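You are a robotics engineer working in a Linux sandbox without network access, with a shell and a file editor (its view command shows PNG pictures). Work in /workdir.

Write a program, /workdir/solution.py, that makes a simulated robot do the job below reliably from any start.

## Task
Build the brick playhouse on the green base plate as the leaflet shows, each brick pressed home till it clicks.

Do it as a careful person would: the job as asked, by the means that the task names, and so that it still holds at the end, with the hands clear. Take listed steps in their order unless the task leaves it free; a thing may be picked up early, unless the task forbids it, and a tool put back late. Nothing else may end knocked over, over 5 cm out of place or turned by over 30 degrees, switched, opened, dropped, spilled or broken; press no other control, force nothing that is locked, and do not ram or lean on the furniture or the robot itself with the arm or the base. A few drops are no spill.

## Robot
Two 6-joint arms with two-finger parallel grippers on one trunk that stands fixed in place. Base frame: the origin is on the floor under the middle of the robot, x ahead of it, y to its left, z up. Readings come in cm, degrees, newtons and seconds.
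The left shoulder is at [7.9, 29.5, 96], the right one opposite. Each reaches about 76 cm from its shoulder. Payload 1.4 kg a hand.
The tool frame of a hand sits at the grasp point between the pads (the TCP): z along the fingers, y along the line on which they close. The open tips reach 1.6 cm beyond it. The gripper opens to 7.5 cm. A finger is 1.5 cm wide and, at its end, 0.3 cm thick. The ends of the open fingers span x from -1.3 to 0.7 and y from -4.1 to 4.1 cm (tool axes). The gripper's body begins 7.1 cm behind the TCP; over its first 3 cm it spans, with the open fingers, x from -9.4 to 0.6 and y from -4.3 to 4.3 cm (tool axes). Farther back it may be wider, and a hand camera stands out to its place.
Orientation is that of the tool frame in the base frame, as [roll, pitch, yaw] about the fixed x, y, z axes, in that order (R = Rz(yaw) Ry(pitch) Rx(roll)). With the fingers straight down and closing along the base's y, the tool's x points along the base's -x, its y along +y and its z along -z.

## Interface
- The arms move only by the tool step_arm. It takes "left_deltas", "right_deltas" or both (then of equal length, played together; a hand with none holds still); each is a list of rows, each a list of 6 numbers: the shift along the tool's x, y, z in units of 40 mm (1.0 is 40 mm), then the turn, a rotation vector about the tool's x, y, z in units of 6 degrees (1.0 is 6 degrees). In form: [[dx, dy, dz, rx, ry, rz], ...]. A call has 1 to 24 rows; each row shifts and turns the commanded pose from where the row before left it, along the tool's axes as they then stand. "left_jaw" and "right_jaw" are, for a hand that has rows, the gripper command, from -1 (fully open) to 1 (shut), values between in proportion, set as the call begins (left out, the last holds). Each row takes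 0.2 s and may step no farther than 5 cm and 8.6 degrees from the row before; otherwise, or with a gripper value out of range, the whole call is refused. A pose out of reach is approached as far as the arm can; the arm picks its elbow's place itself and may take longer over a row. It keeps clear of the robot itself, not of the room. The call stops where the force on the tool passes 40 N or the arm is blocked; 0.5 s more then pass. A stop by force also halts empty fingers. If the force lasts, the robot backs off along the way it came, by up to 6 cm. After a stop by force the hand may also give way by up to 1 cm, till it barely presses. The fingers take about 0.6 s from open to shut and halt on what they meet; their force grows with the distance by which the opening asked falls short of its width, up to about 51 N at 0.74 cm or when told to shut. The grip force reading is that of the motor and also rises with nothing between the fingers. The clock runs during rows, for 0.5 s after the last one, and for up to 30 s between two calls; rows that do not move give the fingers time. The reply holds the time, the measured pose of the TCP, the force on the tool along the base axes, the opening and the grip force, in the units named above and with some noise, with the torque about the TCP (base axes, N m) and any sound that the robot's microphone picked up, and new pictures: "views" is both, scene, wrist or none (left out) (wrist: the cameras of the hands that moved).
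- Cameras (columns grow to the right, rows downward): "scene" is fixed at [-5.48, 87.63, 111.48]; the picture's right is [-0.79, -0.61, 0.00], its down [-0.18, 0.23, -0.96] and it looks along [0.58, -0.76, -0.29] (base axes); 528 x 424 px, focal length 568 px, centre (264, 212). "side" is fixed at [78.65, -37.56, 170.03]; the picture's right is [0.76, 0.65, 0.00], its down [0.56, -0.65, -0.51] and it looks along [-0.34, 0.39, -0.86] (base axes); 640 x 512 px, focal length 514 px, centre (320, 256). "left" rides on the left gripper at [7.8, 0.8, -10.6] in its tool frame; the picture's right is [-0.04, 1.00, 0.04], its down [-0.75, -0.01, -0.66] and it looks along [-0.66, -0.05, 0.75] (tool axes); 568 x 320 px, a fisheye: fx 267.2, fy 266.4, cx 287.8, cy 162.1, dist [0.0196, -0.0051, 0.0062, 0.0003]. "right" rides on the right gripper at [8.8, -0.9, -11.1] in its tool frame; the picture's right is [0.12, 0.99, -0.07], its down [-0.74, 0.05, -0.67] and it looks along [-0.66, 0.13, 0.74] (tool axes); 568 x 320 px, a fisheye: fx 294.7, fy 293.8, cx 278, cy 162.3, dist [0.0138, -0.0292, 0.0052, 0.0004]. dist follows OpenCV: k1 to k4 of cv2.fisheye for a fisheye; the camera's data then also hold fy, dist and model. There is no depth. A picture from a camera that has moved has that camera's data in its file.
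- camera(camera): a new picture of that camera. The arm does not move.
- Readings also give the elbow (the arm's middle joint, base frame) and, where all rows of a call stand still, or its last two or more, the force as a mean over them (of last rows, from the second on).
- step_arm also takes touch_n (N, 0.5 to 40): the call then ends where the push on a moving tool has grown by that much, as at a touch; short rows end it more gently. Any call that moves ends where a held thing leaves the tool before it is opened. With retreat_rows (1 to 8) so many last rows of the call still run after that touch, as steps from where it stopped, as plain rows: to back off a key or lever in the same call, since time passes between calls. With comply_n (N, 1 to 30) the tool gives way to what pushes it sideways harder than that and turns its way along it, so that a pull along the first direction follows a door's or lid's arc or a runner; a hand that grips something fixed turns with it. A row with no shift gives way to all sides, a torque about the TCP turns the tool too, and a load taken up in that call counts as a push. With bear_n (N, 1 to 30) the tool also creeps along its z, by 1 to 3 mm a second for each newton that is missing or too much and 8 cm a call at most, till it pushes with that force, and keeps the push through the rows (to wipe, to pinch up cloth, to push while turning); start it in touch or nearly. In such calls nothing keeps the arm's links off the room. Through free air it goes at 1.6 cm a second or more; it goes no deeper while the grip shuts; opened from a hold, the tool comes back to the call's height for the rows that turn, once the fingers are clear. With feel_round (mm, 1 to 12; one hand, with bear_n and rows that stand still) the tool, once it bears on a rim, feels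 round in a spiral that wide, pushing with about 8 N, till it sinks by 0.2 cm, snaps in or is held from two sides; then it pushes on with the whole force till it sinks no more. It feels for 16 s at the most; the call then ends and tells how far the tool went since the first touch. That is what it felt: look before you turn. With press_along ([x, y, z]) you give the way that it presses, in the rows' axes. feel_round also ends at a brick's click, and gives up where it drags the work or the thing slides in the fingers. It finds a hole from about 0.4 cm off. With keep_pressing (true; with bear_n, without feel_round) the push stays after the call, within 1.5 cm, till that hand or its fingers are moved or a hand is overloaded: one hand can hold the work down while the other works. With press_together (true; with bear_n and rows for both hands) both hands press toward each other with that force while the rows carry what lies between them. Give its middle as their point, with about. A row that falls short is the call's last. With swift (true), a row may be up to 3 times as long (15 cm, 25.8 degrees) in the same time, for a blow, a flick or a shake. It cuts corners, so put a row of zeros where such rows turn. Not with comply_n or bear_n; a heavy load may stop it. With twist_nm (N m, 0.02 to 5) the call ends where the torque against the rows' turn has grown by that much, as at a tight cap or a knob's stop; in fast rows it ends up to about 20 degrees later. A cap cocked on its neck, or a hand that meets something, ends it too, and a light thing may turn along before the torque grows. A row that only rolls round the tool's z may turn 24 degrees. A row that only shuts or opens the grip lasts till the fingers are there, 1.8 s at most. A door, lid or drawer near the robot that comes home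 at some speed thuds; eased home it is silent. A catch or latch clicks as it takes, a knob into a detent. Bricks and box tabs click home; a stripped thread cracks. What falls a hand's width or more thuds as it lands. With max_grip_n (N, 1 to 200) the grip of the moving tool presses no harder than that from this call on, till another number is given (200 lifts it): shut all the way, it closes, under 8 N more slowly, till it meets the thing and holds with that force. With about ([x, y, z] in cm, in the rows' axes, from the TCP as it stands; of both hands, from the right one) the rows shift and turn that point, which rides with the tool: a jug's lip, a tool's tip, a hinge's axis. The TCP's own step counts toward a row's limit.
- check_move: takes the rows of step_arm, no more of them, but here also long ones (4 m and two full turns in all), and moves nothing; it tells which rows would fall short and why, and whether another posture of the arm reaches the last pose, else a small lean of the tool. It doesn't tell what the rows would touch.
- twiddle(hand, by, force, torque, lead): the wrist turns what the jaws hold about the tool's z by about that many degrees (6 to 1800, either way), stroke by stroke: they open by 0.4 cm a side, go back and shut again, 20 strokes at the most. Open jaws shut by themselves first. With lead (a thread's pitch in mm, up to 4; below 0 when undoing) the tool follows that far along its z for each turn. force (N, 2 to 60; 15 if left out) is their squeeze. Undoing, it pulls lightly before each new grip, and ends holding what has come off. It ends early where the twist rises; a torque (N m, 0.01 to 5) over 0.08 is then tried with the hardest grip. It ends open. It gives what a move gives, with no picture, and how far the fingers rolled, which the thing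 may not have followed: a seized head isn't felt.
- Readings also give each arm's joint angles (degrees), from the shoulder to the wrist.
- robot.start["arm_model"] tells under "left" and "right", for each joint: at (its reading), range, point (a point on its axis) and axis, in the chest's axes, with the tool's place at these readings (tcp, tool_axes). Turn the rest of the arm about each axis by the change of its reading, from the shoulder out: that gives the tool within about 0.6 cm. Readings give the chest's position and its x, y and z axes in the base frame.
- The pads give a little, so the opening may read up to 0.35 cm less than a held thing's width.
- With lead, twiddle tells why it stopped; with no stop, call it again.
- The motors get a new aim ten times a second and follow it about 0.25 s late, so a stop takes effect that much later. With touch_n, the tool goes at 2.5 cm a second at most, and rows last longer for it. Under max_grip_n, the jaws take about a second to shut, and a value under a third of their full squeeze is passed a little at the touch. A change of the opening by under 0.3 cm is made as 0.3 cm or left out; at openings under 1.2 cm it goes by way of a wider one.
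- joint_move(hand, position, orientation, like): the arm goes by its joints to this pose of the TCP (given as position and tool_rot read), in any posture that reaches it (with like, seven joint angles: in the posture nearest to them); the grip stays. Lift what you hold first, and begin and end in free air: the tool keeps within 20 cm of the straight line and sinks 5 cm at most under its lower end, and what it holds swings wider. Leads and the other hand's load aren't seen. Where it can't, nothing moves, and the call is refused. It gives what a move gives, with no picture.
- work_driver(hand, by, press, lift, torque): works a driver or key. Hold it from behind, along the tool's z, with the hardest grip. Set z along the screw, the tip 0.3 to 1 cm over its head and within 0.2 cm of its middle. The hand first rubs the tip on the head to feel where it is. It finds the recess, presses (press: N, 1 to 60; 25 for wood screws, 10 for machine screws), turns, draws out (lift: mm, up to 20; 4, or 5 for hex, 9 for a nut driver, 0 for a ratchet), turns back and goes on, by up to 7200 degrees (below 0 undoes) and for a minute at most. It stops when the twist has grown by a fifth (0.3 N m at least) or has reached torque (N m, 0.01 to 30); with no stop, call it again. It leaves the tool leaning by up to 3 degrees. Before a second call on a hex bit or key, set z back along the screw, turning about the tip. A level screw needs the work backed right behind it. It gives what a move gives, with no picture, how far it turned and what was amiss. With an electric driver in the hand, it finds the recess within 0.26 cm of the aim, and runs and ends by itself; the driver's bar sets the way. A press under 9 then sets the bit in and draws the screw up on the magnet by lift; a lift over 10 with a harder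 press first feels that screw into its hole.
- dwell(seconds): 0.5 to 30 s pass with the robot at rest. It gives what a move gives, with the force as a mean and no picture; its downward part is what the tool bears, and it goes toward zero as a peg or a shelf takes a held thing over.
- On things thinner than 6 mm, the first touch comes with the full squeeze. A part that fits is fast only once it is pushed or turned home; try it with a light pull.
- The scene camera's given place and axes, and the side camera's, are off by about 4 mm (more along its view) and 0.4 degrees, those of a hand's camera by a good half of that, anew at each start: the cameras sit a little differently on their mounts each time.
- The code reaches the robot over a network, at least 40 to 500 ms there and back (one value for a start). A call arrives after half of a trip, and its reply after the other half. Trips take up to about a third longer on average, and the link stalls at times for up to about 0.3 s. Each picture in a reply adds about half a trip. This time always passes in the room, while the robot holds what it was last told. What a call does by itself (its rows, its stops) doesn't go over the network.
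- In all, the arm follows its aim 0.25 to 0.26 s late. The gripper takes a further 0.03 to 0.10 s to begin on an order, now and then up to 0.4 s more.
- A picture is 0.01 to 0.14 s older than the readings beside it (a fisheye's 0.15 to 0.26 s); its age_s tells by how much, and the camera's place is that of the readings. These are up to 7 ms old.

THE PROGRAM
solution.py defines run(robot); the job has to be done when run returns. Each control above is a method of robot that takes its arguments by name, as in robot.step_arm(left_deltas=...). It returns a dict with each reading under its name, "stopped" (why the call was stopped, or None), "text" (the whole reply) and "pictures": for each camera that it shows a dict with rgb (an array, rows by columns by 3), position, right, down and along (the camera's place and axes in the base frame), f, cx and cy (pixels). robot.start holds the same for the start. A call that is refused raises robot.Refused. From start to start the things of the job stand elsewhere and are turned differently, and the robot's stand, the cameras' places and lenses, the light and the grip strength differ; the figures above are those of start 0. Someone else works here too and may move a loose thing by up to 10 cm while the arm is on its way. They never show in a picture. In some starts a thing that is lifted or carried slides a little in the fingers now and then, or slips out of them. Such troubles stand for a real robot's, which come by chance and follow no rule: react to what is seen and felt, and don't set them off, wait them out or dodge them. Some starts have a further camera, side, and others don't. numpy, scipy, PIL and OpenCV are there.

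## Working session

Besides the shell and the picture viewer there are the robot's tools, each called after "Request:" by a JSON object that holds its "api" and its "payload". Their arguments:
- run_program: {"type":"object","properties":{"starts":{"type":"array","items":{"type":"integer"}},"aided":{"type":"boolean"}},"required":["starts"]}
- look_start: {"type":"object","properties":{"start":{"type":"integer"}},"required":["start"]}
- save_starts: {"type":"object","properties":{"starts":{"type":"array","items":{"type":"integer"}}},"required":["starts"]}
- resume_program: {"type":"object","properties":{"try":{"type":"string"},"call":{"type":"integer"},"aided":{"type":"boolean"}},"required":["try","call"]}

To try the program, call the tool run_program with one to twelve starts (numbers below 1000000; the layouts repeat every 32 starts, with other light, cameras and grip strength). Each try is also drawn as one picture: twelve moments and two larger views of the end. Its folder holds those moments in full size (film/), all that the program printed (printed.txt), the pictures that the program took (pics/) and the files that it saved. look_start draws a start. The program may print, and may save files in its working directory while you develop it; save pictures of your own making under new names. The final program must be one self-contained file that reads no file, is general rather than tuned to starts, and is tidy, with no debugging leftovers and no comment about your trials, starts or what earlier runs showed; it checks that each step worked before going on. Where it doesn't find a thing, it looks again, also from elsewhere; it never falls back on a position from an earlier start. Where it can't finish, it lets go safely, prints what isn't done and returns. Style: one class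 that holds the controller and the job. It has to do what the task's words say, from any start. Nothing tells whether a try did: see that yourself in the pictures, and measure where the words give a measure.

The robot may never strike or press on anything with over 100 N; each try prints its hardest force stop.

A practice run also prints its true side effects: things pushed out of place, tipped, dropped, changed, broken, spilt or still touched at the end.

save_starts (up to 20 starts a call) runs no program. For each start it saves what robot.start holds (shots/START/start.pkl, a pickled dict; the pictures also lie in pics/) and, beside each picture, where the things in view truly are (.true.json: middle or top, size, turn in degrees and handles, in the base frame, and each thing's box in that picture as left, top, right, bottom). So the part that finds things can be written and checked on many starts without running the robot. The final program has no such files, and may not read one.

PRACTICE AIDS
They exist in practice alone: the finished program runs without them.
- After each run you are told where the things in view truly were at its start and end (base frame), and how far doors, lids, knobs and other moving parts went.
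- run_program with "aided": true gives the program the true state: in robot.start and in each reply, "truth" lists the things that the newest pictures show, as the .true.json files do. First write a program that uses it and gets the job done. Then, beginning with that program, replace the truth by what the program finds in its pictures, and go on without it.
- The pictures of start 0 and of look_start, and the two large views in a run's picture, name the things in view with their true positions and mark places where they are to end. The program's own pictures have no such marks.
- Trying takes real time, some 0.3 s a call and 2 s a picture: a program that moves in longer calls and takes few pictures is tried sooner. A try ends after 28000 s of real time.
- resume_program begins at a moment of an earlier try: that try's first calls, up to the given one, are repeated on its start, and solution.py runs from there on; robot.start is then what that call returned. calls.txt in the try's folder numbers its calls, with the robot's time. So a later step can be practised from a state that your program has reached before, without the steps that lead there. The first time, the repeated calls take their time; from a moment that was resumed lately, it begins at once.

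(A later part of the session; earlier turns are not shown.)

View /workdir/runs/003_start0/film.png

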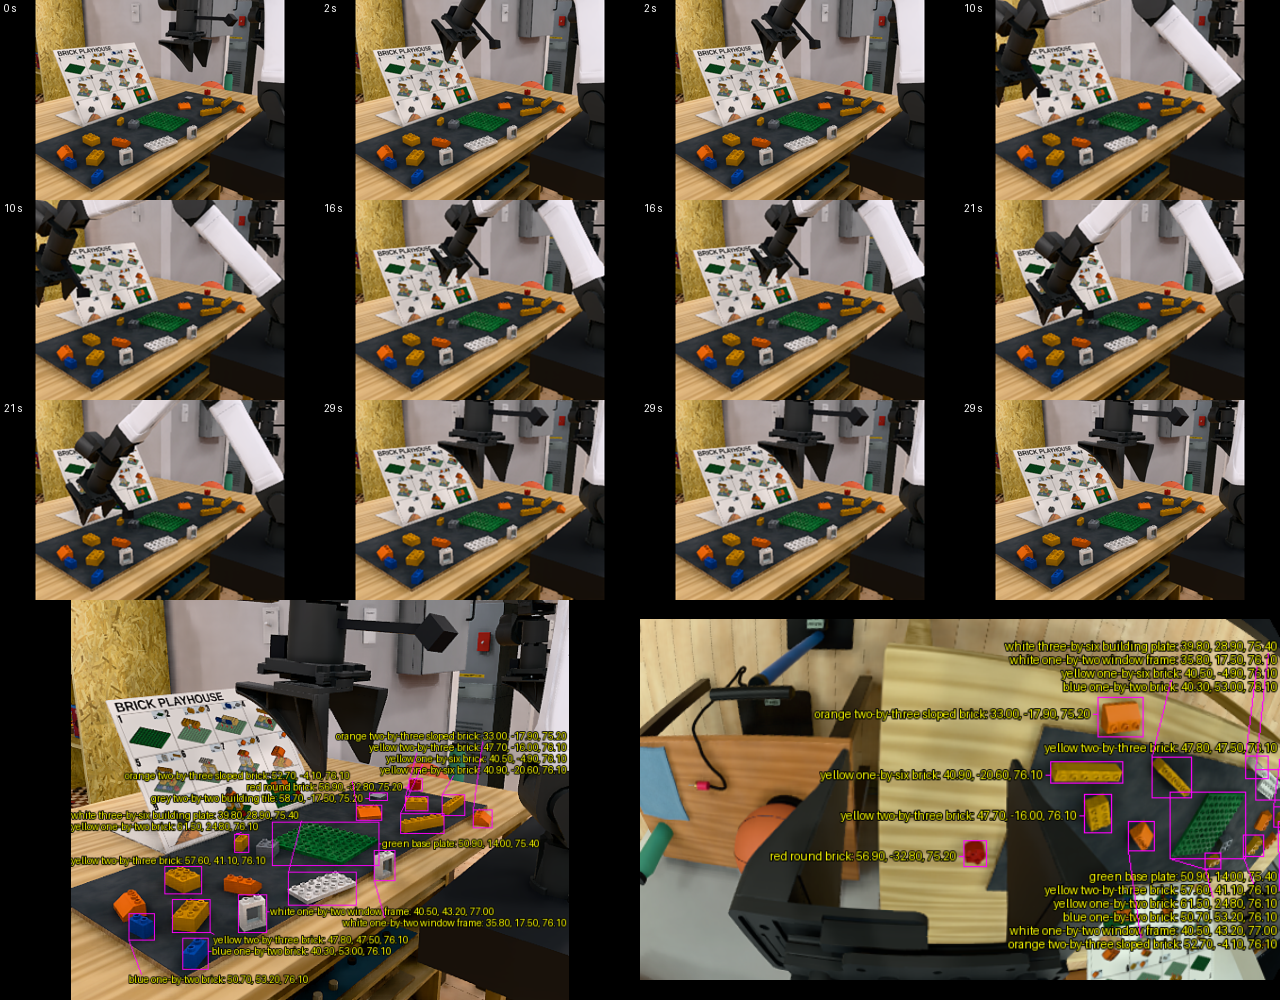

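```bash
mkdir -p /workdir/dev && cd /workdir/dev && cat > kin.py <<'E'
import numpy as np
from scipy.spatial.transform import Rotation as Rot

def turn(axis, degrees):
    axis = np.asarray(axis, float)
    return Rot.from_rotvec(axis / np.linalg.norm(axis) * np.radians(degrees)).as_matrix()
def pose(R=None, p=(0, 0, 0)):
    T = np.eye(4)
    if R is not None: T[:3, :3] = R
    T[:3, 3] = p
    return T
def inv(T):
    return pose(T[:3, :3].T, -T[:3, :3].T @ T[:3, 3])
def chain(model, q):
    T = np.eye(4); pts = []; axs = []
    for a, p, ax, v in zip(model['at'], model['point'], model['axis'], q):
        p = np.array(p, float); ax = np.array(ax, float)
        if not ax.any(): continue
        ax /= np.linalg.norm(ax)
        pts.append(T[:3, :3] @ p + T[:3, 3]); axs.append(T[:3, :3] @ ax)
        R = turn(ax, v - a)
        T = T @ pose(R, p - R @ p)
    return np.array(pts), np.array(axs), T @ pose(np.array(model['tool_axes']).T, model['tcp'])
if __name__ == '__main__':
    import pickle
    np.set_printoptions(precision=3, suppress=True, linewidth=150)
    for s in (0, 5):
        st = pickle.load(open(f'../shots/{s}/start.pkl', 'rb'))
        for h in ('left', 'right'):
            p, a, T = chain(st['arm_model'][h], [0, 0, 0, 90, 90, 90, 0])
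            print(np.hstack([p, a])); print(T[:3])
    for s in range(8):
        st = pickle.load(open(f'../shots/{s}/start.pkl', 'rb'))
        print(st['chest position'], st['chest axes'])
        for h in ('left', 'right'):
            c = st['pictures'][h]
            T = pose(Rot.from_euler('xyz', st[h + '_tool_rot'], degrees=True).as_matrix(), st[h + '_position'])
            C = inv(T) @ pose(np.array([c['right'], c['down'], c['along']]).T, c['position'])
            print('  ', h, C[:3, 3], C[:3, 2], C[:3,0], c['f'], c['cx'], c['cy'])
E
python3 kin.py
```

```text
[[ 6.    30.    -4.09   0.     0.    -1.   ]
 [ 8.004 30.001 -0.     0.     1.     0.   ]
 [ 8.003 29.999 26.401  0.     1.    -0.   ]
 [32.497 30.001 32.404  0.     1.    -0.   ]
 [36.445 29.998 25.004  1.     0.     0.   ]
 [32.494 30.003 21.472 -0.     0.     1.   ]]
[[-1.     0.     0.    28.101]
 [ 0.     1.    -0.    30.   ]
 [-0.    -0.    -1.     8.367]]
[[  6.    -30.     -4.09    0.      0.      1.   ]
 [  8.005 -29.997  -0.     -0.      1.      0.   ]
 [  7.996 -29.997  26.398  -0.      1.     -0.   ]
 [ 32.499 -29.993  32.399  -0.      1.      0.   ]
 [ 36.446 -29.999  25.001  -1.     -0.      0.   ]
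 [ 32.495 -29.996  21.468   0.     -0.     -1.   ]]
[[ -1.     -0.      0.     28.094]
 [ -0.      1.     -0.    -29.999]
 [ -0.     -0.     -1.      8.368]]
[[ 6.    30.    -4.09   0.     0.    -1.   ]
 [ 8.003 29.997  0.    -0.     1.     0.   ]
 [ 7.997 29.998 26.403 -0.     1.    -0.   ]
 [32.494 30.    32.399 -0.     1.     0.   ]
 [36.451 29.999 25.001  1.     0.     0.   ]
 [32.497 30.005 21.469  0.    -0.     1.   ]]
[[-1.    -0.    -0.    28.102]
 [-0.     1.     0.    30.005]
 [ 0.     0.    -1.     8.366]]
[[  6.    -30.     -4.09    0.      0.      1.   ]
 [  8.002 -29.995   0.      0.      1.      0.   ]
 [  7.999 -29.998  26.405   0.      1.      0.   ]
 [ 32.498 -30.     32.406   0.      1.      0.   ]
 [ 36.448 -29.997  25.004  -1.      0.      0.   ]
 [ 32.493 -30.     21.476   0.     -0.     -1.   ]]
[[ -1.      0.      0.     28.098]
 [  0.      1.     -0.    -29.995]
 [ -0.     -0.     -1.      8.371]]
[-0.01, 0.01, 96.0] [[1.0, 0.0002, 0.0], [-0.0002, 1.0, 0.0], [0.0, 0.0, 1.0]]
   left [  7.863   0.915 -10.593] [-0.663 -0.052  0.747] [-0.039  0.999  0.035] 267.2 287.8 162.1
   right [  8.739  -0.975 -11.015] [-0.658  0.132  0.741] [ 0.122  0.99  -0.068] 294.7 278.0 162.3
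[0.0, 0.0, 96.01] [[1.0, -0.0001, 0.0], [0.0001, 1.0, 0.0], [0.0, 0.0, 1.0]]
   left [  8.39    0.917 -10.746] [-0.579 -0.105  0.808] [-0.168  0.986  0.008] 291.7 276.5 161.1
   right [  8.025  -1.138 -11.164] [-0.559  0.101  0.823] [ 0.172  0.985 -0.004] 280.8 290.0 163.9
[0.01, -0.0, 95.99] [[1.0, -0.0004, 0.0], [0.0004, 1.0, 0.0], [0.0, 0.0, 1.0]]
   left [  8.757   0.97  -11.104] [-0.583 -0.058  0.81 ] [-0.025  0.998  0.053] 297.2 274.6 159.7
   right [  8.456  -1.167 -10.925] [-0.54   0.086  0.837] [ 0.057  0.996 -0.065] 272.1 277.7 169.6
[-0.01, 0.01, 96.01] [[1.0, 0.0, 0.0], [0.0, 1.0, 0.0], [0.0, 0.0, 1.0]]
   left [  7.732   1.361 -10.637] [-0.586 -0.091  0.805] [-0.049  0.996  0.077] 289.2 284.0 156.5
   right [  8.449  -0.308 -11.008] [-0.562 -0.001  0.827] [-0.021  1.    -0.013] 269.5 296.4 162.0
[0.01, 0.02, 96.0] [[1.0, 0.0, 0.0], [0.0, 1.0, 0.0], [0.0, 0.0, 1.0]]
   left [  8.428   1.03  -10.703] [-0.569 -0.04   0.821] [-0.146  0.988 -0.053] 304.3 291.5 165.7
   right [  8.139  -0.475 -10.804] [-0.619  0.105  0.778] [ 0.15   0.989 -0.014] 295.5 282.2 156.7
[-0.0, -0.0, 96.03] [[1.0, 0.0, 0.0], [0.0, 1.0, 0.0], [0.0, 0.0, 1.0]]
   left [  8.709   0.978 -11.037] [-0.633 -0.01   0.774] [-0.01   1.     0.005] 285.3 295.6 158.1
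   right [  8.4    -0.265 -11.055] [-0.573  0.056  0.818] [ 0.047  0.998 -0.035] 274.0 291.8 154.7
[-0.0, 0.0, 96.02] [[1.0, -0.0003, 0.0], [0.0003, 1.0, 0.0], [0.0, 0.0, 1.0]]
   left [  8.047   0.829 -11.024] [-0.643 -0.097  0.76 ] [-0.188  0.981 -0.034] 284.4 287.9 162.0
   right [  7.992  -0.243 -10.845] [-0.67   0.067  0.74 ] [0.145 0.989 0.042] 290.1 301.0 161.0
[-0.01, -0.01, 95.99] [[1.0, -0.0001, 0.0], [0.0001, 1.0, 0.0], [0.0, 0.0, 1.0]]
   left [  8.51    1.236 -11.174] [-0.638 -0.006  0.77 ] [-0.14   0.984 -0.108] 269.4 276.9 159.6
   right [  7.775  -1.089 -10.686] [-0.637  0.011  0.771] [0.092 0.994 0.062] 283.0 283.2 162.6
```

```bash
cd /workdir/dev && cat > lab.py <<'E'
"""Helpers for experiments only."""
import numpy as np, pickle, cv2
from scipy.spatial.transform import Rotation as Rot
from kin import turn, pose, inv, chain
np.set_printoptions(precision=2, suppress=True, linewidth=170)
X,Y,Z=np.eye(3)
DOWN=np.diag([-1.,1,-1])
SIDE={'left':1,'right':-1}
LIM=np.array([[-148,173],[-88,118],[2,175],[-88,88],[2,178],[-118,118]],float)
def ik(h,T):
    s=SIDE[h]; R=T[:3,:3]; W=T[:3,3]-R@[4.4,0,16.63]-[6,30*s,96]
    az=np.arctan2(W[1],W[0]); M=turn(Z,-np.degrees(az))@R@DOWN
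    phi=np.arctan2(M[0,2],M[2,2]); a5=np.arcsin(-M[1,2]); a6=np.arctan2(M[1,0],M[1,1])
    r=np.hypot(W[0],W[1])-2+7.4*np.sin(phi); z=W[2]+7.4*np.cos(phi)
    L1,L2=26.4,np.hypot(24.5,6); d=np.hypot(r,z)
    c=(d*d-L1*L1-L2*L2)/(2*L1*L2)
    if abs(c)>1: return None
    e=np.arccos(c); q2=np.arctan2(r,z)-np.arctan2(L2*np.sin(e),L1+L2*np.cos(e))
    q3=e+np.arctan2(6,24.5)
    return np.degrees([-s*az,q2,q3,phi-q2-q3+np.pi,np.pi/2+s*a5,s*a6])
def ok(h,T,m=2):
    q=ik(h,T); return q is not None and (q>LIM[:,0]+m).all() and (q<LIM[:,1]-m).all() and q[2]>25
def reading(r,h): return pose(Rot.from_euler('xyz',r[h+'_tool_rot'],degrees=True).as_matrix(),r[h+'_position'])
def campose(c): return pose(np.array([c['right'],c['down'],c['along']]).T,c['position'])
def rv(R): return np.degrees(Rot.from_matrix(R[:3,:3]).as_rotvec())
def joints(r,h): return np.delete(np.array(r[h+'_joint angles']),2)
class Lab:
    def __init__(s,robot):
        s.robot=robot; s.r=robot.start
        s.cmd={h:reading(s.r,h) for h in SIDE}; s.log=[]
    def go(s,h,T,still=1,step=3,quiet=False,**k):
        T0=s.cmd[h]; d=T[:3,3]-T0[:3,3]; w=rv(inv(T0)@T)
        n=int(max(1,np.ceil(np.linalg.norm(d)/step),np.ceil(np.linalg.norm(w)/8)))
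        rows=[];Rc=T0[:3,:3]
        for i in range(n):
            rows.append([float(x) for x in list(Rc.T@d/n/4)+list(w/n/6)])
            Rc=Rc@Rot.from_rotvec(np.radians(w/n)).as_matrix()
        rows+=[[0.]*6]*still
        if 'jaw' in k: k[h+'_jaw']=k.pop('jaw')
        while len(rows)>24:
            s.robot.step_arm(**{h+'_deltas':rows[:20]}); rows=rows[20:]
        r=s.r=s.robot.step_arm(**{h+'_deltas':rows},**k)
        s.cmd[h]=T.copy(); M=reading(r,h); q=ik(h,T)
        if not quiet: print('t',r['time'],T[:3,3],'err',M[:3,3]-T[:3,3],rv(M@inv(T)).round(1),'dq',None if q is None else (joints(r,h)-q).round(1),'F',r[h+'_wrist_force'],'gap',r[h+'_finger_gap'],r['stopped'],s.extra(r))
        s.log.append(dict(h=h,cmd=T.copy(),r=r))
        return r
    def extra(s,r):
        return {k:v for k,v in r.items() if not(k in('stopped','text','time','truth','pictures') or k.startswith(('chest','left_','right_')) or 'joints allow' in k)}
    def save(s,name='log.pkl'): pickle.dump(s.log,open(name,'wb'))
E
python3 - <<'E'
from lab import *
for s in range(3):
    st=pickle.load(open(f'../shots/{s}/start.pkl','rb'))
    for h in SIDE: print(ik(h,reading(st,h)),joints(st,h))
s=pickle.load(open('../shots/3/start.pkl','rb'))
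c=s['pictures']['side']
def ray(u,v): return c['along']+c['right']*(u-c['cx'])/c['f']+c['down']*(v-c['cy'])/c['f']
def onz(u,v,z):
    r=ray(u,v); return c['position']+r*(z-c['position'][2])/r[2]
a=onz(1678-1280,222,73.3);b=onz(1812-1280,303,73.3);print(a,b,np.linalg.norm(a-b))
n=(a-b)/np.linalg.norm(a-b)
for p,q in(((1757-1280,79),a),):
    r=ray(*p);print(c['position']+r*((q-c['position'])@n)/(r@n))
# reach maps
for z in (76,82,88,94):
  for tilt in (-15,0,15,30,45):
    out=[]
    for yaw in (0,45,90,110):
        rs=[r for r in np.arange(8,80,.5) if ok('left',pose(turn(Z,yaw)@turn(Y,-tilt+1e-9)@DOWN,[6+r,30,z]))]
        out.append((min(rs),max(rs)) if rs else None)
    print(z,tilt,[tuple(map(float,o)) if o else None for o in out])
E
```

```text
[13.29  9.72 90.68 80.65 89.65 13.39] [13.3  9.8 90.6 80.7 89.7 13.4]
[-24.19   5.38 102.85  71.62  90.59 -24.19] [-24.2   5.4 102.8  71.7  90.6 -24.2]
[-24.63   6.08 100.86  72.73  90.5  -24.53] [-24.6   6.1 100.8  72.7  90.5 -24.5]
[14.63 11.43 94.25 74.49 89.85 14.83] [14.6 11.4 94.2 74.5 89.8 14.8]
[34.83 21.96 81.22 75.73 89.66 34.72] [34.8 22.  81.3 75.7 89.7 34.7]
[28.69 12.14 83.97 83.96 89.73 28.79] [28.7 12.2 83.9 84.  89.8 28.8]
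[56.58 11.27 73.3 ] [ 55.19 -31.58  73.3 ] 42.879380082653505
[71.61 10.79 99.41]
76 -15 [(8.0, 42.5), (8.0, 45.0), (8.0, 52.0), (9.0, 56.0)]
76 0 [(8.0, 48.5), (8.0, 50.0), (9.5, 53.0), (11.5, 54.5)]
76 15 [(12.5, 55.0), (12.0, 54.5), (10.5, 53.0), (9.5, 52.0)]
76 30 [(19.5, 61.0), (15.5, 59.0), (11.0, 52.5), None]
76 45 [(25.5, 67.0), (18.0, 63.0), (25.5, 51.0), None]
82 -15 [(8.0, 40.5), (8.0, 44.0), (8.0, 51.5), (8.0, 55.0)]
82 0 [(8.0, 47.5), (8.0, 49.0), (8.0, 52.0), (8.0, 53.5)]
82 15 [(8.0, 54.0), (8.0, 53.5), (8.0, 52.0), (8.0, 51.0)]
82 30 [(13.0, 60.5), (8.0, 58.0), (11.0, 51.5), None]
82 45 [(23.0, 66.5), (9.5, 62.5), (25.5, 50.0), None]
88 -15 [(8.0, 37.0), (8.0, 40.5), (8.0, 49.5), (8.0, 54.0)]
88 0 [(8.0, 46.0), (8.0, 47.0), (8.0, 50.0), (8.0, 51.5)]
88 15 [(8.0, 52.5), (8.0, 52.0), (8.0, 50.0), (8.0, 48.0)]
88 30 [(8.0, 59.0), (8.0, 56.5), (11.0, 49.0), None]
88 45 [(13.0, 65.5), (9.5, 61.0), (25.5, 47.0), None]
94 -15 [(8.0, 30.5), (8.0, 34.5), (8.0, 45.5), (8.0, 51.0)]
94 0 [(8.0, 41.5), (8.0, 43.0), (8.0, 46.0), (8.0, 47.5)]
94 15 [(8.0, 50.0), (8.0, 49.5), (8.0, 45.5), (10.0, 42.5)]
94 30 [(8.0, 57.0), (8.0, 54.0), (11.5, 44.5), None]
94 45 [(9.0, 63.5), (11.0, 59.0), (25.5, 40.5), None]
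```

```bash
cd /workdir && cat > solution.py <<'E'
import sys; sys.path.insert(0,'/workdir/dev')
from lab import *
def run(robot):
    L=Lab(robot); h='right'
    L.go('left',pose(DOWN,[22,40,97]))
    P=turn(Y,-45)@DOWN
    L.go(h,pose(P,[52,-10,98]))
    for z in (96,88,80.5):
        for y in (5.5,-5,-15.5,-26)[::1 if z!=88 else -1]:
            x=55.2+(y+31.6)*0.0325+(z-73.3)*.575-4.5
            L.go(h,pose(P,[x,y,z]),views='wrist',still=2)
    L.go(h,pose(P,[50,-10,92]))
    L.save()
E
```

```text
(no output)
```

Request:
{"api": "run_program", "payload": {"starts": [3]}}

```text
start 3: the program ran to its end; ended at 32 s after 15 calls; force stops 0; side effects: none; picture: runs/004_start3/film.png
truly, at the start (base frame, cm): green base plate middle [44.7, -2.7, 74.4], turned -179.0 degrees; yellow two-by-three brick middle [21.0, 21.5, 74.7], turned 163.0 degrees; yellow two-by-three brick middle [37.5, 19.3, 75.1], turned 32.0 degrees; yellow one-by-two brick middle [36.5, 37.7, 74.2], turned -21.0 degrees; grey two-by-two building tile middle [44.1, -33.8, 74.2], turned 125.0 degrees; blue one-by-two brick middle [36.1, 28.3, 75.1], turned 62.0 degrees; blue one-by-two brick middle [28.5, -4.3, 75.1], turned 95.0 degrees; yellow one-by-six brick middle [21.1, -44.2, 75.1], turned -133.0 degrees; red round brick middle [27.8, 2.4, 75.1], turned -170.0 degrees; yellow one-by-six brick middle [30.3, -26.2, 75.1], turned 72.0 degrees; white one-by-two window frame middle [21.7, 31.8, 75.1], turned 96.0 degrees; white one-by-two window frame middle [22.6, -22.4, 76.0], turned -36.0 degrees; white three-by-six building plate middle [24.9, -14.3, 74.4], turned 27.0 degrees; yellow two-by-three brick middle [32.3, -59.6, 74.2], turned -52.0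 degrees; orange two-by-three sloped brick middle [43.6, -25.2, 75.1], turned -35.0 degrees; orange two-by-three sloped brick middle [18.1, -35.9, 74.6], turned 86.0 degrees
truly, at the end (base frame, cm): green base plate middle [44.1, 7.1, 74.4], turned -178.0 degrees; yellow two-by-three brick middle [21.0, 21.5, 74.7], turned 163.0 degrees; yellow two-by-three brick middle [37.5, 19.3, 75.1], turned 32.0 degrees; yellow one-by-two brick middle [36.5, 37.7, 74.2], turned -21.0 degrees; grey two-by-two building tile middle [44.1, -33.8, 74.2], turned 125.0 degrees; blue one-by-two brick middle [36.1, 28.3, 75.1], turned 62.0 degrees; blue one-by-two brick middle [28.5, -4.3, 75.1], turned 95.0 degrees; yellow one-by-six brick middle [21.1, -44.2, 75.1], turned -133.0 degrees; red round brick middle [27.8, 2.4, 75.1], turned -170.0 degrees; yellow one-by-six brick middle [30.3, -26.2, 75.1], turned 72.0 degrees; white one-by-two window frame middle [21.7, 31.8, 75.1], turned 96.0 degrees; white one-by-two window frame middle [22.6, -22.4, 76.0], turned -36.0 degrees; white three-by-six building plate middle [24.9, -14.3, 74.4], turned 27.0 degrees; yellow two-by-three brick middle [32.3, -59.6, 74.2], turned -52.0 degrees; orange two-by-three sloped brick middle [43.6, -25.2, 75.1], turned -35.0 degrees; orange two-by-three sloped brick middle [18.1, -35.9, 74.6], turned 86.0 degrees
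t 3.2 [22. 40. 97.] err [-0.28 -0.04 -0.01] [0.4 0.4 0.2] dq [ 0.2 -0.4  0.4  0.1  0.5  0.3] F [-1.2, -1.0, -1.5] gap 7.5 None {}
t 5.7 [ 52. -10.  98.] err [-0.16  0.01  0.05] [ 0.   0.3 -0.2] dq [ 0.1 -0.1 -0.1  0.5  0.1  0.3] F [-2.2, -1.2, -0.3] gap 7.5 None {}
t 7.4 [64.96  5.5  96.  ] err [-5.38 -6.01  0.29] [-0.1  0.6  0.6] dq None F [-3.6, -2.2, 0.4] gap 7.5 None {'right hand out of reach, approached as far as the arm can': 'row 5 (row 5: the arm is stretched; short by 2.4 cm and 0.0 degrees)'}
t 9.4 [64.62 -5.   96.  ] err [-5.44 -6.33  0.34] [-0.4  0.8 -0.3] dq None F [1.8, 1.5, 0.3] gap 7.5 None {}
t 11.4 [ 64.28 -15.5   96.  ] err [-5.39 -6.28  0.6 ] [-0.1  0.5 -0.2] dq [ -5.7 -18.3  28.7 -10.5  -3.7  -4. ] F [2.4, -0.1, 0.1] gap 7.5 None {}
t 13.4 [ 63.93 -26.    96.  ] err [-5.38 -6.2   0.5 ] [-0.1  0.5 -0.3] dq [ -7.4 -13.4  19.7  -5.8  -5.1  -5.2] F [1.2, -0.6, -0.7] gap 7.5 None {}
t 15.4 [ 59.33 -26.    88.  ] err [-5.29 -6.07  0.58] [ 0.   0.5 -0.1] dq [ -8.1 -10.9  15.1  -3.8  -5.6  -5.7] F [3.1, -0.2, 0.0] gap 7.5 None {}
t 17.4 [ 59.68 -15.5   88.  ] err [-5.23 -6.23  1.03] [0.1 0.  0.1] dq [ -6.1 -14.5  20.7  -7.1  -4.4  -4.5] F [-1.6, -0.7, 0.4] gap 7.5 None {}
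t 19.4 [60.02 -5.   88.  ] err [-5.18 -6.19  0.89] [ 0.1 -0.1  0.1] dq [ -3.9 -18.   28.8 -11.9  -2.8  -3.1] F [-1.4, -1.2, 0.7] gap 7.5 None {}
t 21.4 [60.36  5.5  88.  ] err [-5.36 -6.1   0.89] [ 0.2 -0.   0.1] dq None F [-2.2, -1.8, -0.3] gap 7.5 None {}
t 23.2 [56.05  5.5  80.5 ] err [-5.34 -6.28  0.31] [-0.2  0.5  0.1] dq [ -1.6 -19.1  35.8 -16.8  -1.2  -1.4] F [1.8, 1.9, -0.6] gap 7.5 None {}
t 25.3 [55.7 -5.  80.5] err [-5.38 -6.13  0.56] [-0.3  0.2 -0.2] dq [ -3.3 -14.4  24.9 -11.2  -2.   -2.7] F [2.0, -0.2, -0.4] gap 7.5 None {}
t 27.3 [ 55.36 -15.5   80.5 ] err [-5.37 -6.13  0.62] [-0.1  0.3 -0.1] dq [ -6.2 -12.   19.5  -7.9  -4.1  -4.5] F [1.2, 0.2, -0.2] gap 7.5 None {}
t 29.3 [ 55.02 -26.    80.5 ] err [-5.38 -6.15  0.58] [-0.1  0.3 -0.2] dq [-9.2 -9.6 14.6 -4.7 -6.3 -6.4] F [-2.9, 1.0, 0.3] gap 7.5 None {}
t 31.7 [ 50. -10.  92.] err [-5.39 -6.23  0.6 ] [-0.1  0.4  0.2] dq [ -4.9 -16.2  19.1  -3.8  -3.5  -4. ] F [0.1, -0.7, -1.3] gap 7.5 None {}
```

```bash
cd /workdir && cat > solution.py <<'E'
import sys; sys.path.insert(0,'/workdir/dev')
from lab import *
def run(robot):
    L=Lab(robot)
    L.go('left',pose(DOWN,[22,40,97]),quiet=True)
    for h,ys in (('right',(-26,-15.5,-5)),('left',(5.5,))):
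        P=turn(Z,-15*SIDE[h])@turn(Y,-50)@DOWN
        L.go(h,pose(P,[52,ys[0],98]),quiet=True)
        for z in (95.5,88,80.5):
            for y in ys[::1 if z!=88 else -1]:
                x=55.2+(y+31.6)*0.0325+(z-73.3)*.575-4.5
                T=pose(P,[x,y,z]); assert ok(h,T),T
                L.go(h,T,views='wrist',still=2,quiet=True)
        L.go(h,pose(P,[50,ys[-1],92]),quiet=True)
        L.go(h,pose(DOWN,[22,40*SIDE[h],97]),quiet=True)
    L.save()
E
```

```text
(no output)
```

Request:
{"api": "run_program", "payload": {"starts": [35]}}

```text
start 35: the program ran to its end; ended at 43 s after 19 calls; force stops 0; side effects: none; picture: runs/005_start35/film.png
truly, at the start (base frame, cm): green base plate middle [44.7, -2.7, 74.4], turned -179.0 degrees; yellow two-by-three brick middle [21.0, 21.5, 74.7], turned 163.0 degrees; yellow two-by-three brick middle [37.5, 19.3, 75.1], turned 32.0 degrees; yellow one-by-two brick middle [36.5, 37.7, 74.2], turned -21.0 degrees; grey two-by-two building tile middle [44.1, -33.8, 74.2], turned 125.0 degrees; blue one-by-two brick middle [36.1, 28.3, 75.1], turned 62.0 degrees; blue one-by-two brick middle [28.5, -4.3, 75.1], turned 95.0 degrees; yellow one-by-six brick middle [21.1, -44.2, 75.1], turned -133.0 degrees; red round brick middle [27.8, 2.4, 75.1], turned -170.0 degrees; yellow one-by-six brick middle [30.3, -26.2, 75.1], turned 72.0 degrees; white one-by-two window frame middle [21.7, 31.8, 75.1], turned 96.0 degrees; white one-by-two window frame middle [22.6, -22.4, 76.0], turned -36.0 degrees; white three-by-six building plate middle [24.9, -14.3, 74.4], turned 27.0 degrees; yellow two-by-three brick middle [32.3, -59.6, 74.2], turned -52.0 degrees; orange two-by-three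 sloped brick middle [43.6, -25.2, 75.1], turned -35.0 degrees; orange two-by-three sloped brick middle [18.1, -35.9, 74.6], turned 86.0 degrees
truly, at the end (base frame, cm): green base plate middle [44.7, -2.7, 74.4], turned -179.0 degrees; yellow two-by-three brick middle [21.0, 21.5, 74.7], turned 163.0 degrees; yellow two-by-three brick middle [37.5, 19.3, 75.1], turned 32.0 degrees; yellow one-by-two brick middle [36.5, 37.7, 74.2], turned -21.0 degrees; grey two-by-two building tile middle [44.1, -33.8, 74.2], turned 125.0 degrees; blue one-by-two brick middle [36.1, 28.3, 75.1], turned 62.0 degrees; blue one-by-two brick middle [28.5, -4.3, 75.1], turned 95.0 degrees; yellow one-by-six brick middle [21.1, -44.2, 75.1], turned -133.0 degrees; red round brick middle [27.8, 2.4, 75.1], turned -170.0 degrees; yellow one-by-six brick middle [30.3, -26.2, 75.1], turned 72.0 degrees; white one-by-two window frame middle [21.7, 31.8, 75.1], turned 96.0 degrees; white one-by-two window frame middle [22.6, -22.4, 76.0], turned -36.0 degrees; white three-by-six building plate middle [24.9, -14.3, 74.4], turned 27.0 degrees; yellow two-by-three brick middle [32.3, -59.6, 74.2], turned -52.0 degrees; orange two-by-three sloped brick middle [43.6, -25.2, 75.1], turned -35.0 degrees; orange two-by-three sloped brick middle [18.1, -35.9, 74.6], turned 86.0 degrees
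```

```bash
cd /workdir && python3 -c "
import cv2,pickle,numpy as np,glob
L=pickle.load(open(sorted(glob.glob('runs/*/log.pkl'))[-1],'rb'))
ims=[l['r']['pictures'][l['h']]['rgb'][::-1,::-1,::-1] for l in L if l['r']['pictures']]
o=[9,2,1,0,10,3,4,5,11,8,7,6]
ims=[cv2.resize(ims[i][50:320,140:430],None,fx=2.2,fy=2.2,interpolation=cv2.INTER_CUBIC) for i in o]
cv2.imwrite('v/a.png',np.vstack([np.hstack(ims[r*3:r*3+3]) for r in range(2)]))
cv2.imwrite('v/b.png',np.vstack([np.hstack(ims[r*3:r*3+3]) for r in range(2,4)]))
"
```

```text
(no output)
```

View /workdir/v/a.png

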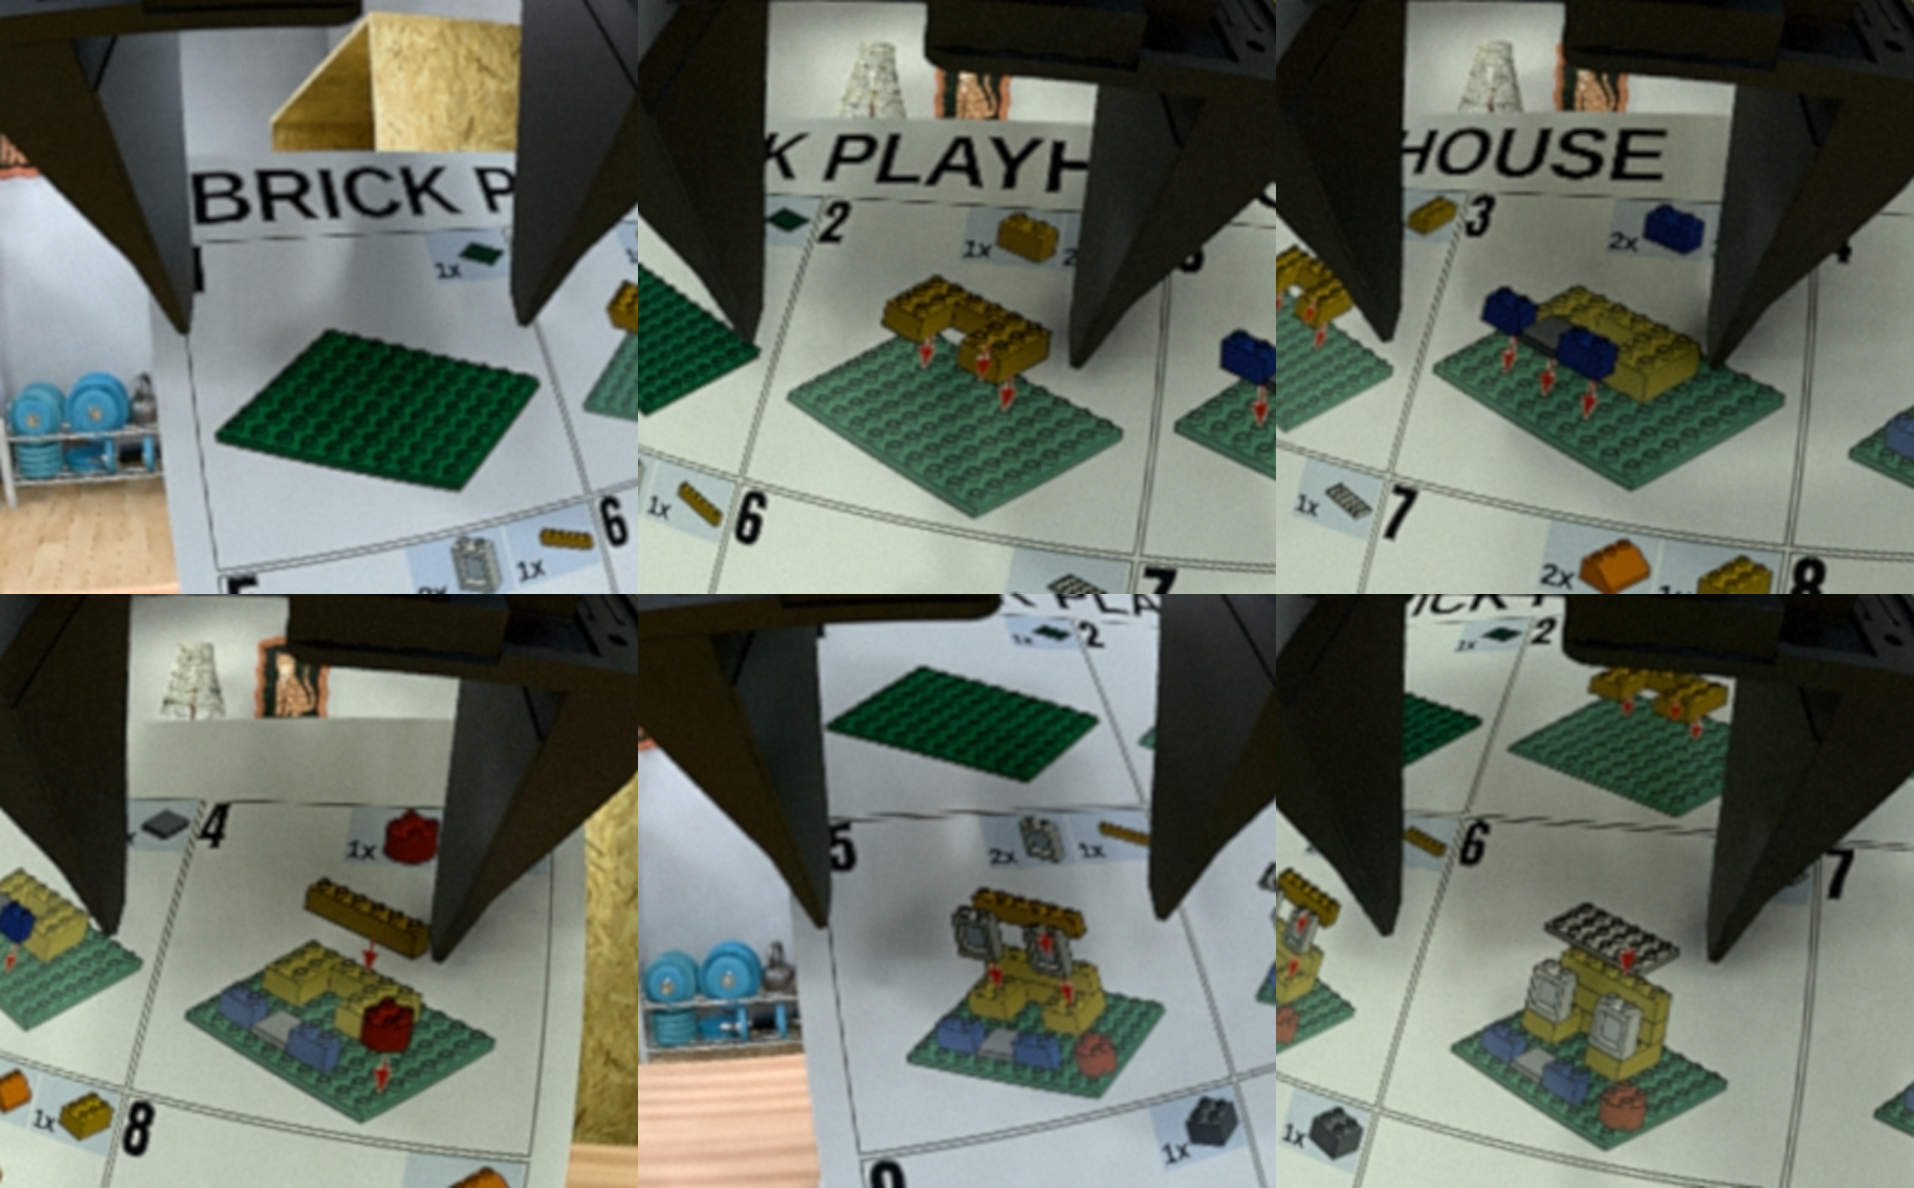

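View /workdir/v/b.png

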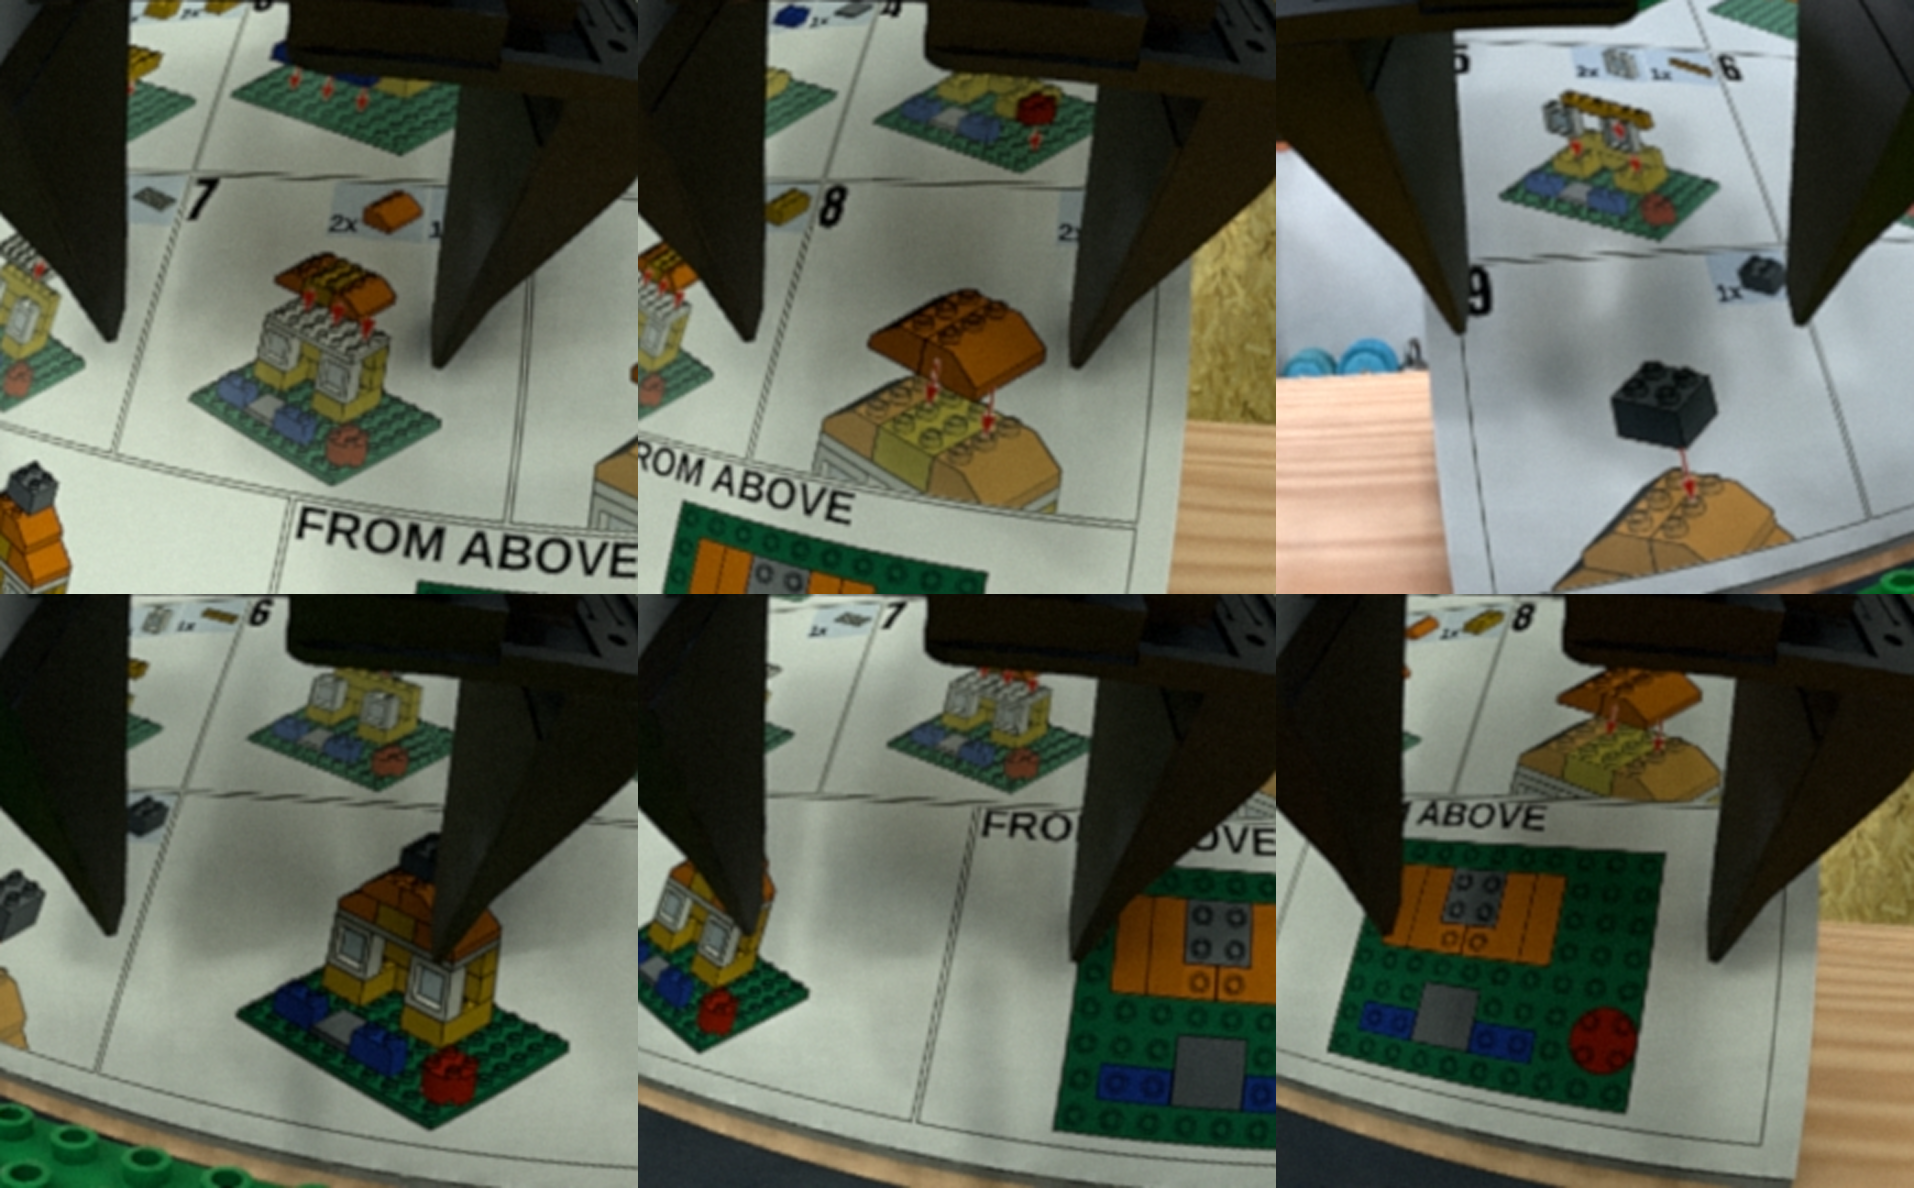

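```bash
cd /workdir/dev && python3 - <<'E'
from lab import *
sift=cv2.SIFT_create()
im=cv2.imread('../shots/0/pics/000_scene.png')
W,H=630,450
H0=cv2.getPerspectiveTransform(np.float32([[38,106],[210,90],[259,213],[101,269]]),np.float32([[0,0],[W,0],[W,H],[0,H]]))
tpl=cv2.warpPerspective(im,H0,(W,H),flags=cv2.INTER_CUBIC)
k0,d0=sift.detectAndCompute(tpl,None)
outs=[]
for s in list(range(36))+[64,65,66,67]:
    st=pickle.load(open(f'../shots/{s}/start.pkl','rb')); best=(0,None)
    for cn in('scene','side'):
      c=st['pictures'][cn]
      for x0 in (58,70):
        v,u=np.mgrid[0:900,0:1600]; t=45-v/15; P=np.stack([x0+t*.5,53-u/15,74+t*.866],-1)-c['position']
        z=P@c['along']; mx=(P@c['right']/z*c['f']+c['cx']).astype('f4'); my=(P@c['down']/z*c['f']+c['cy']).astype('f4')
        w=cv2.remap(c['rgb'][...,::-1].copy(),mx,my,cv2.INTER_CUBIC)
        k,d=sift.detectAndCompute(w,None)
        if d is None: continue
        m=[a for a,b in cv2.BFMatcher().knnMatch(d0,d,k=2) if a.distance<.8*b.distance]
        if len(m)<10: continue
        Hh,inl=cv2.findHomography(np.float32([k[a.trainIdx].pt for a in m]),np.float32([k0[a.queryIdx].pt for a in m]),cv2.RANSAC,4)
        if Hh is not None and inl.sum()>best[0] and 0.2<np.linalg.det(Hh[:2,:2])<8: best=(inl.sum(),cv2.warpPerspective(w,Hh,(W,H)))
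    if best[0]>25:
        o=cv2.resize(best[1],(380,270),interpolation=cv2.INTER_AREA); cv2.putText(o,str(s),(320,22),0,.7,(0,0,255),2); outs.append(o)
print(len(outs))
while len(outs)%5: outs.append(outs[0]*0)
cv2.imwrite('../v/a.png',np.vstack([np.hstack(outs[i:i+5]) for i in range(0,len(outs),5)]))
E
```

```text
Traceback (most recent call last):
  File "<stdin>", line 19, in <module>
ValueError: not enough values to unpack (expected 2, got 1)
```

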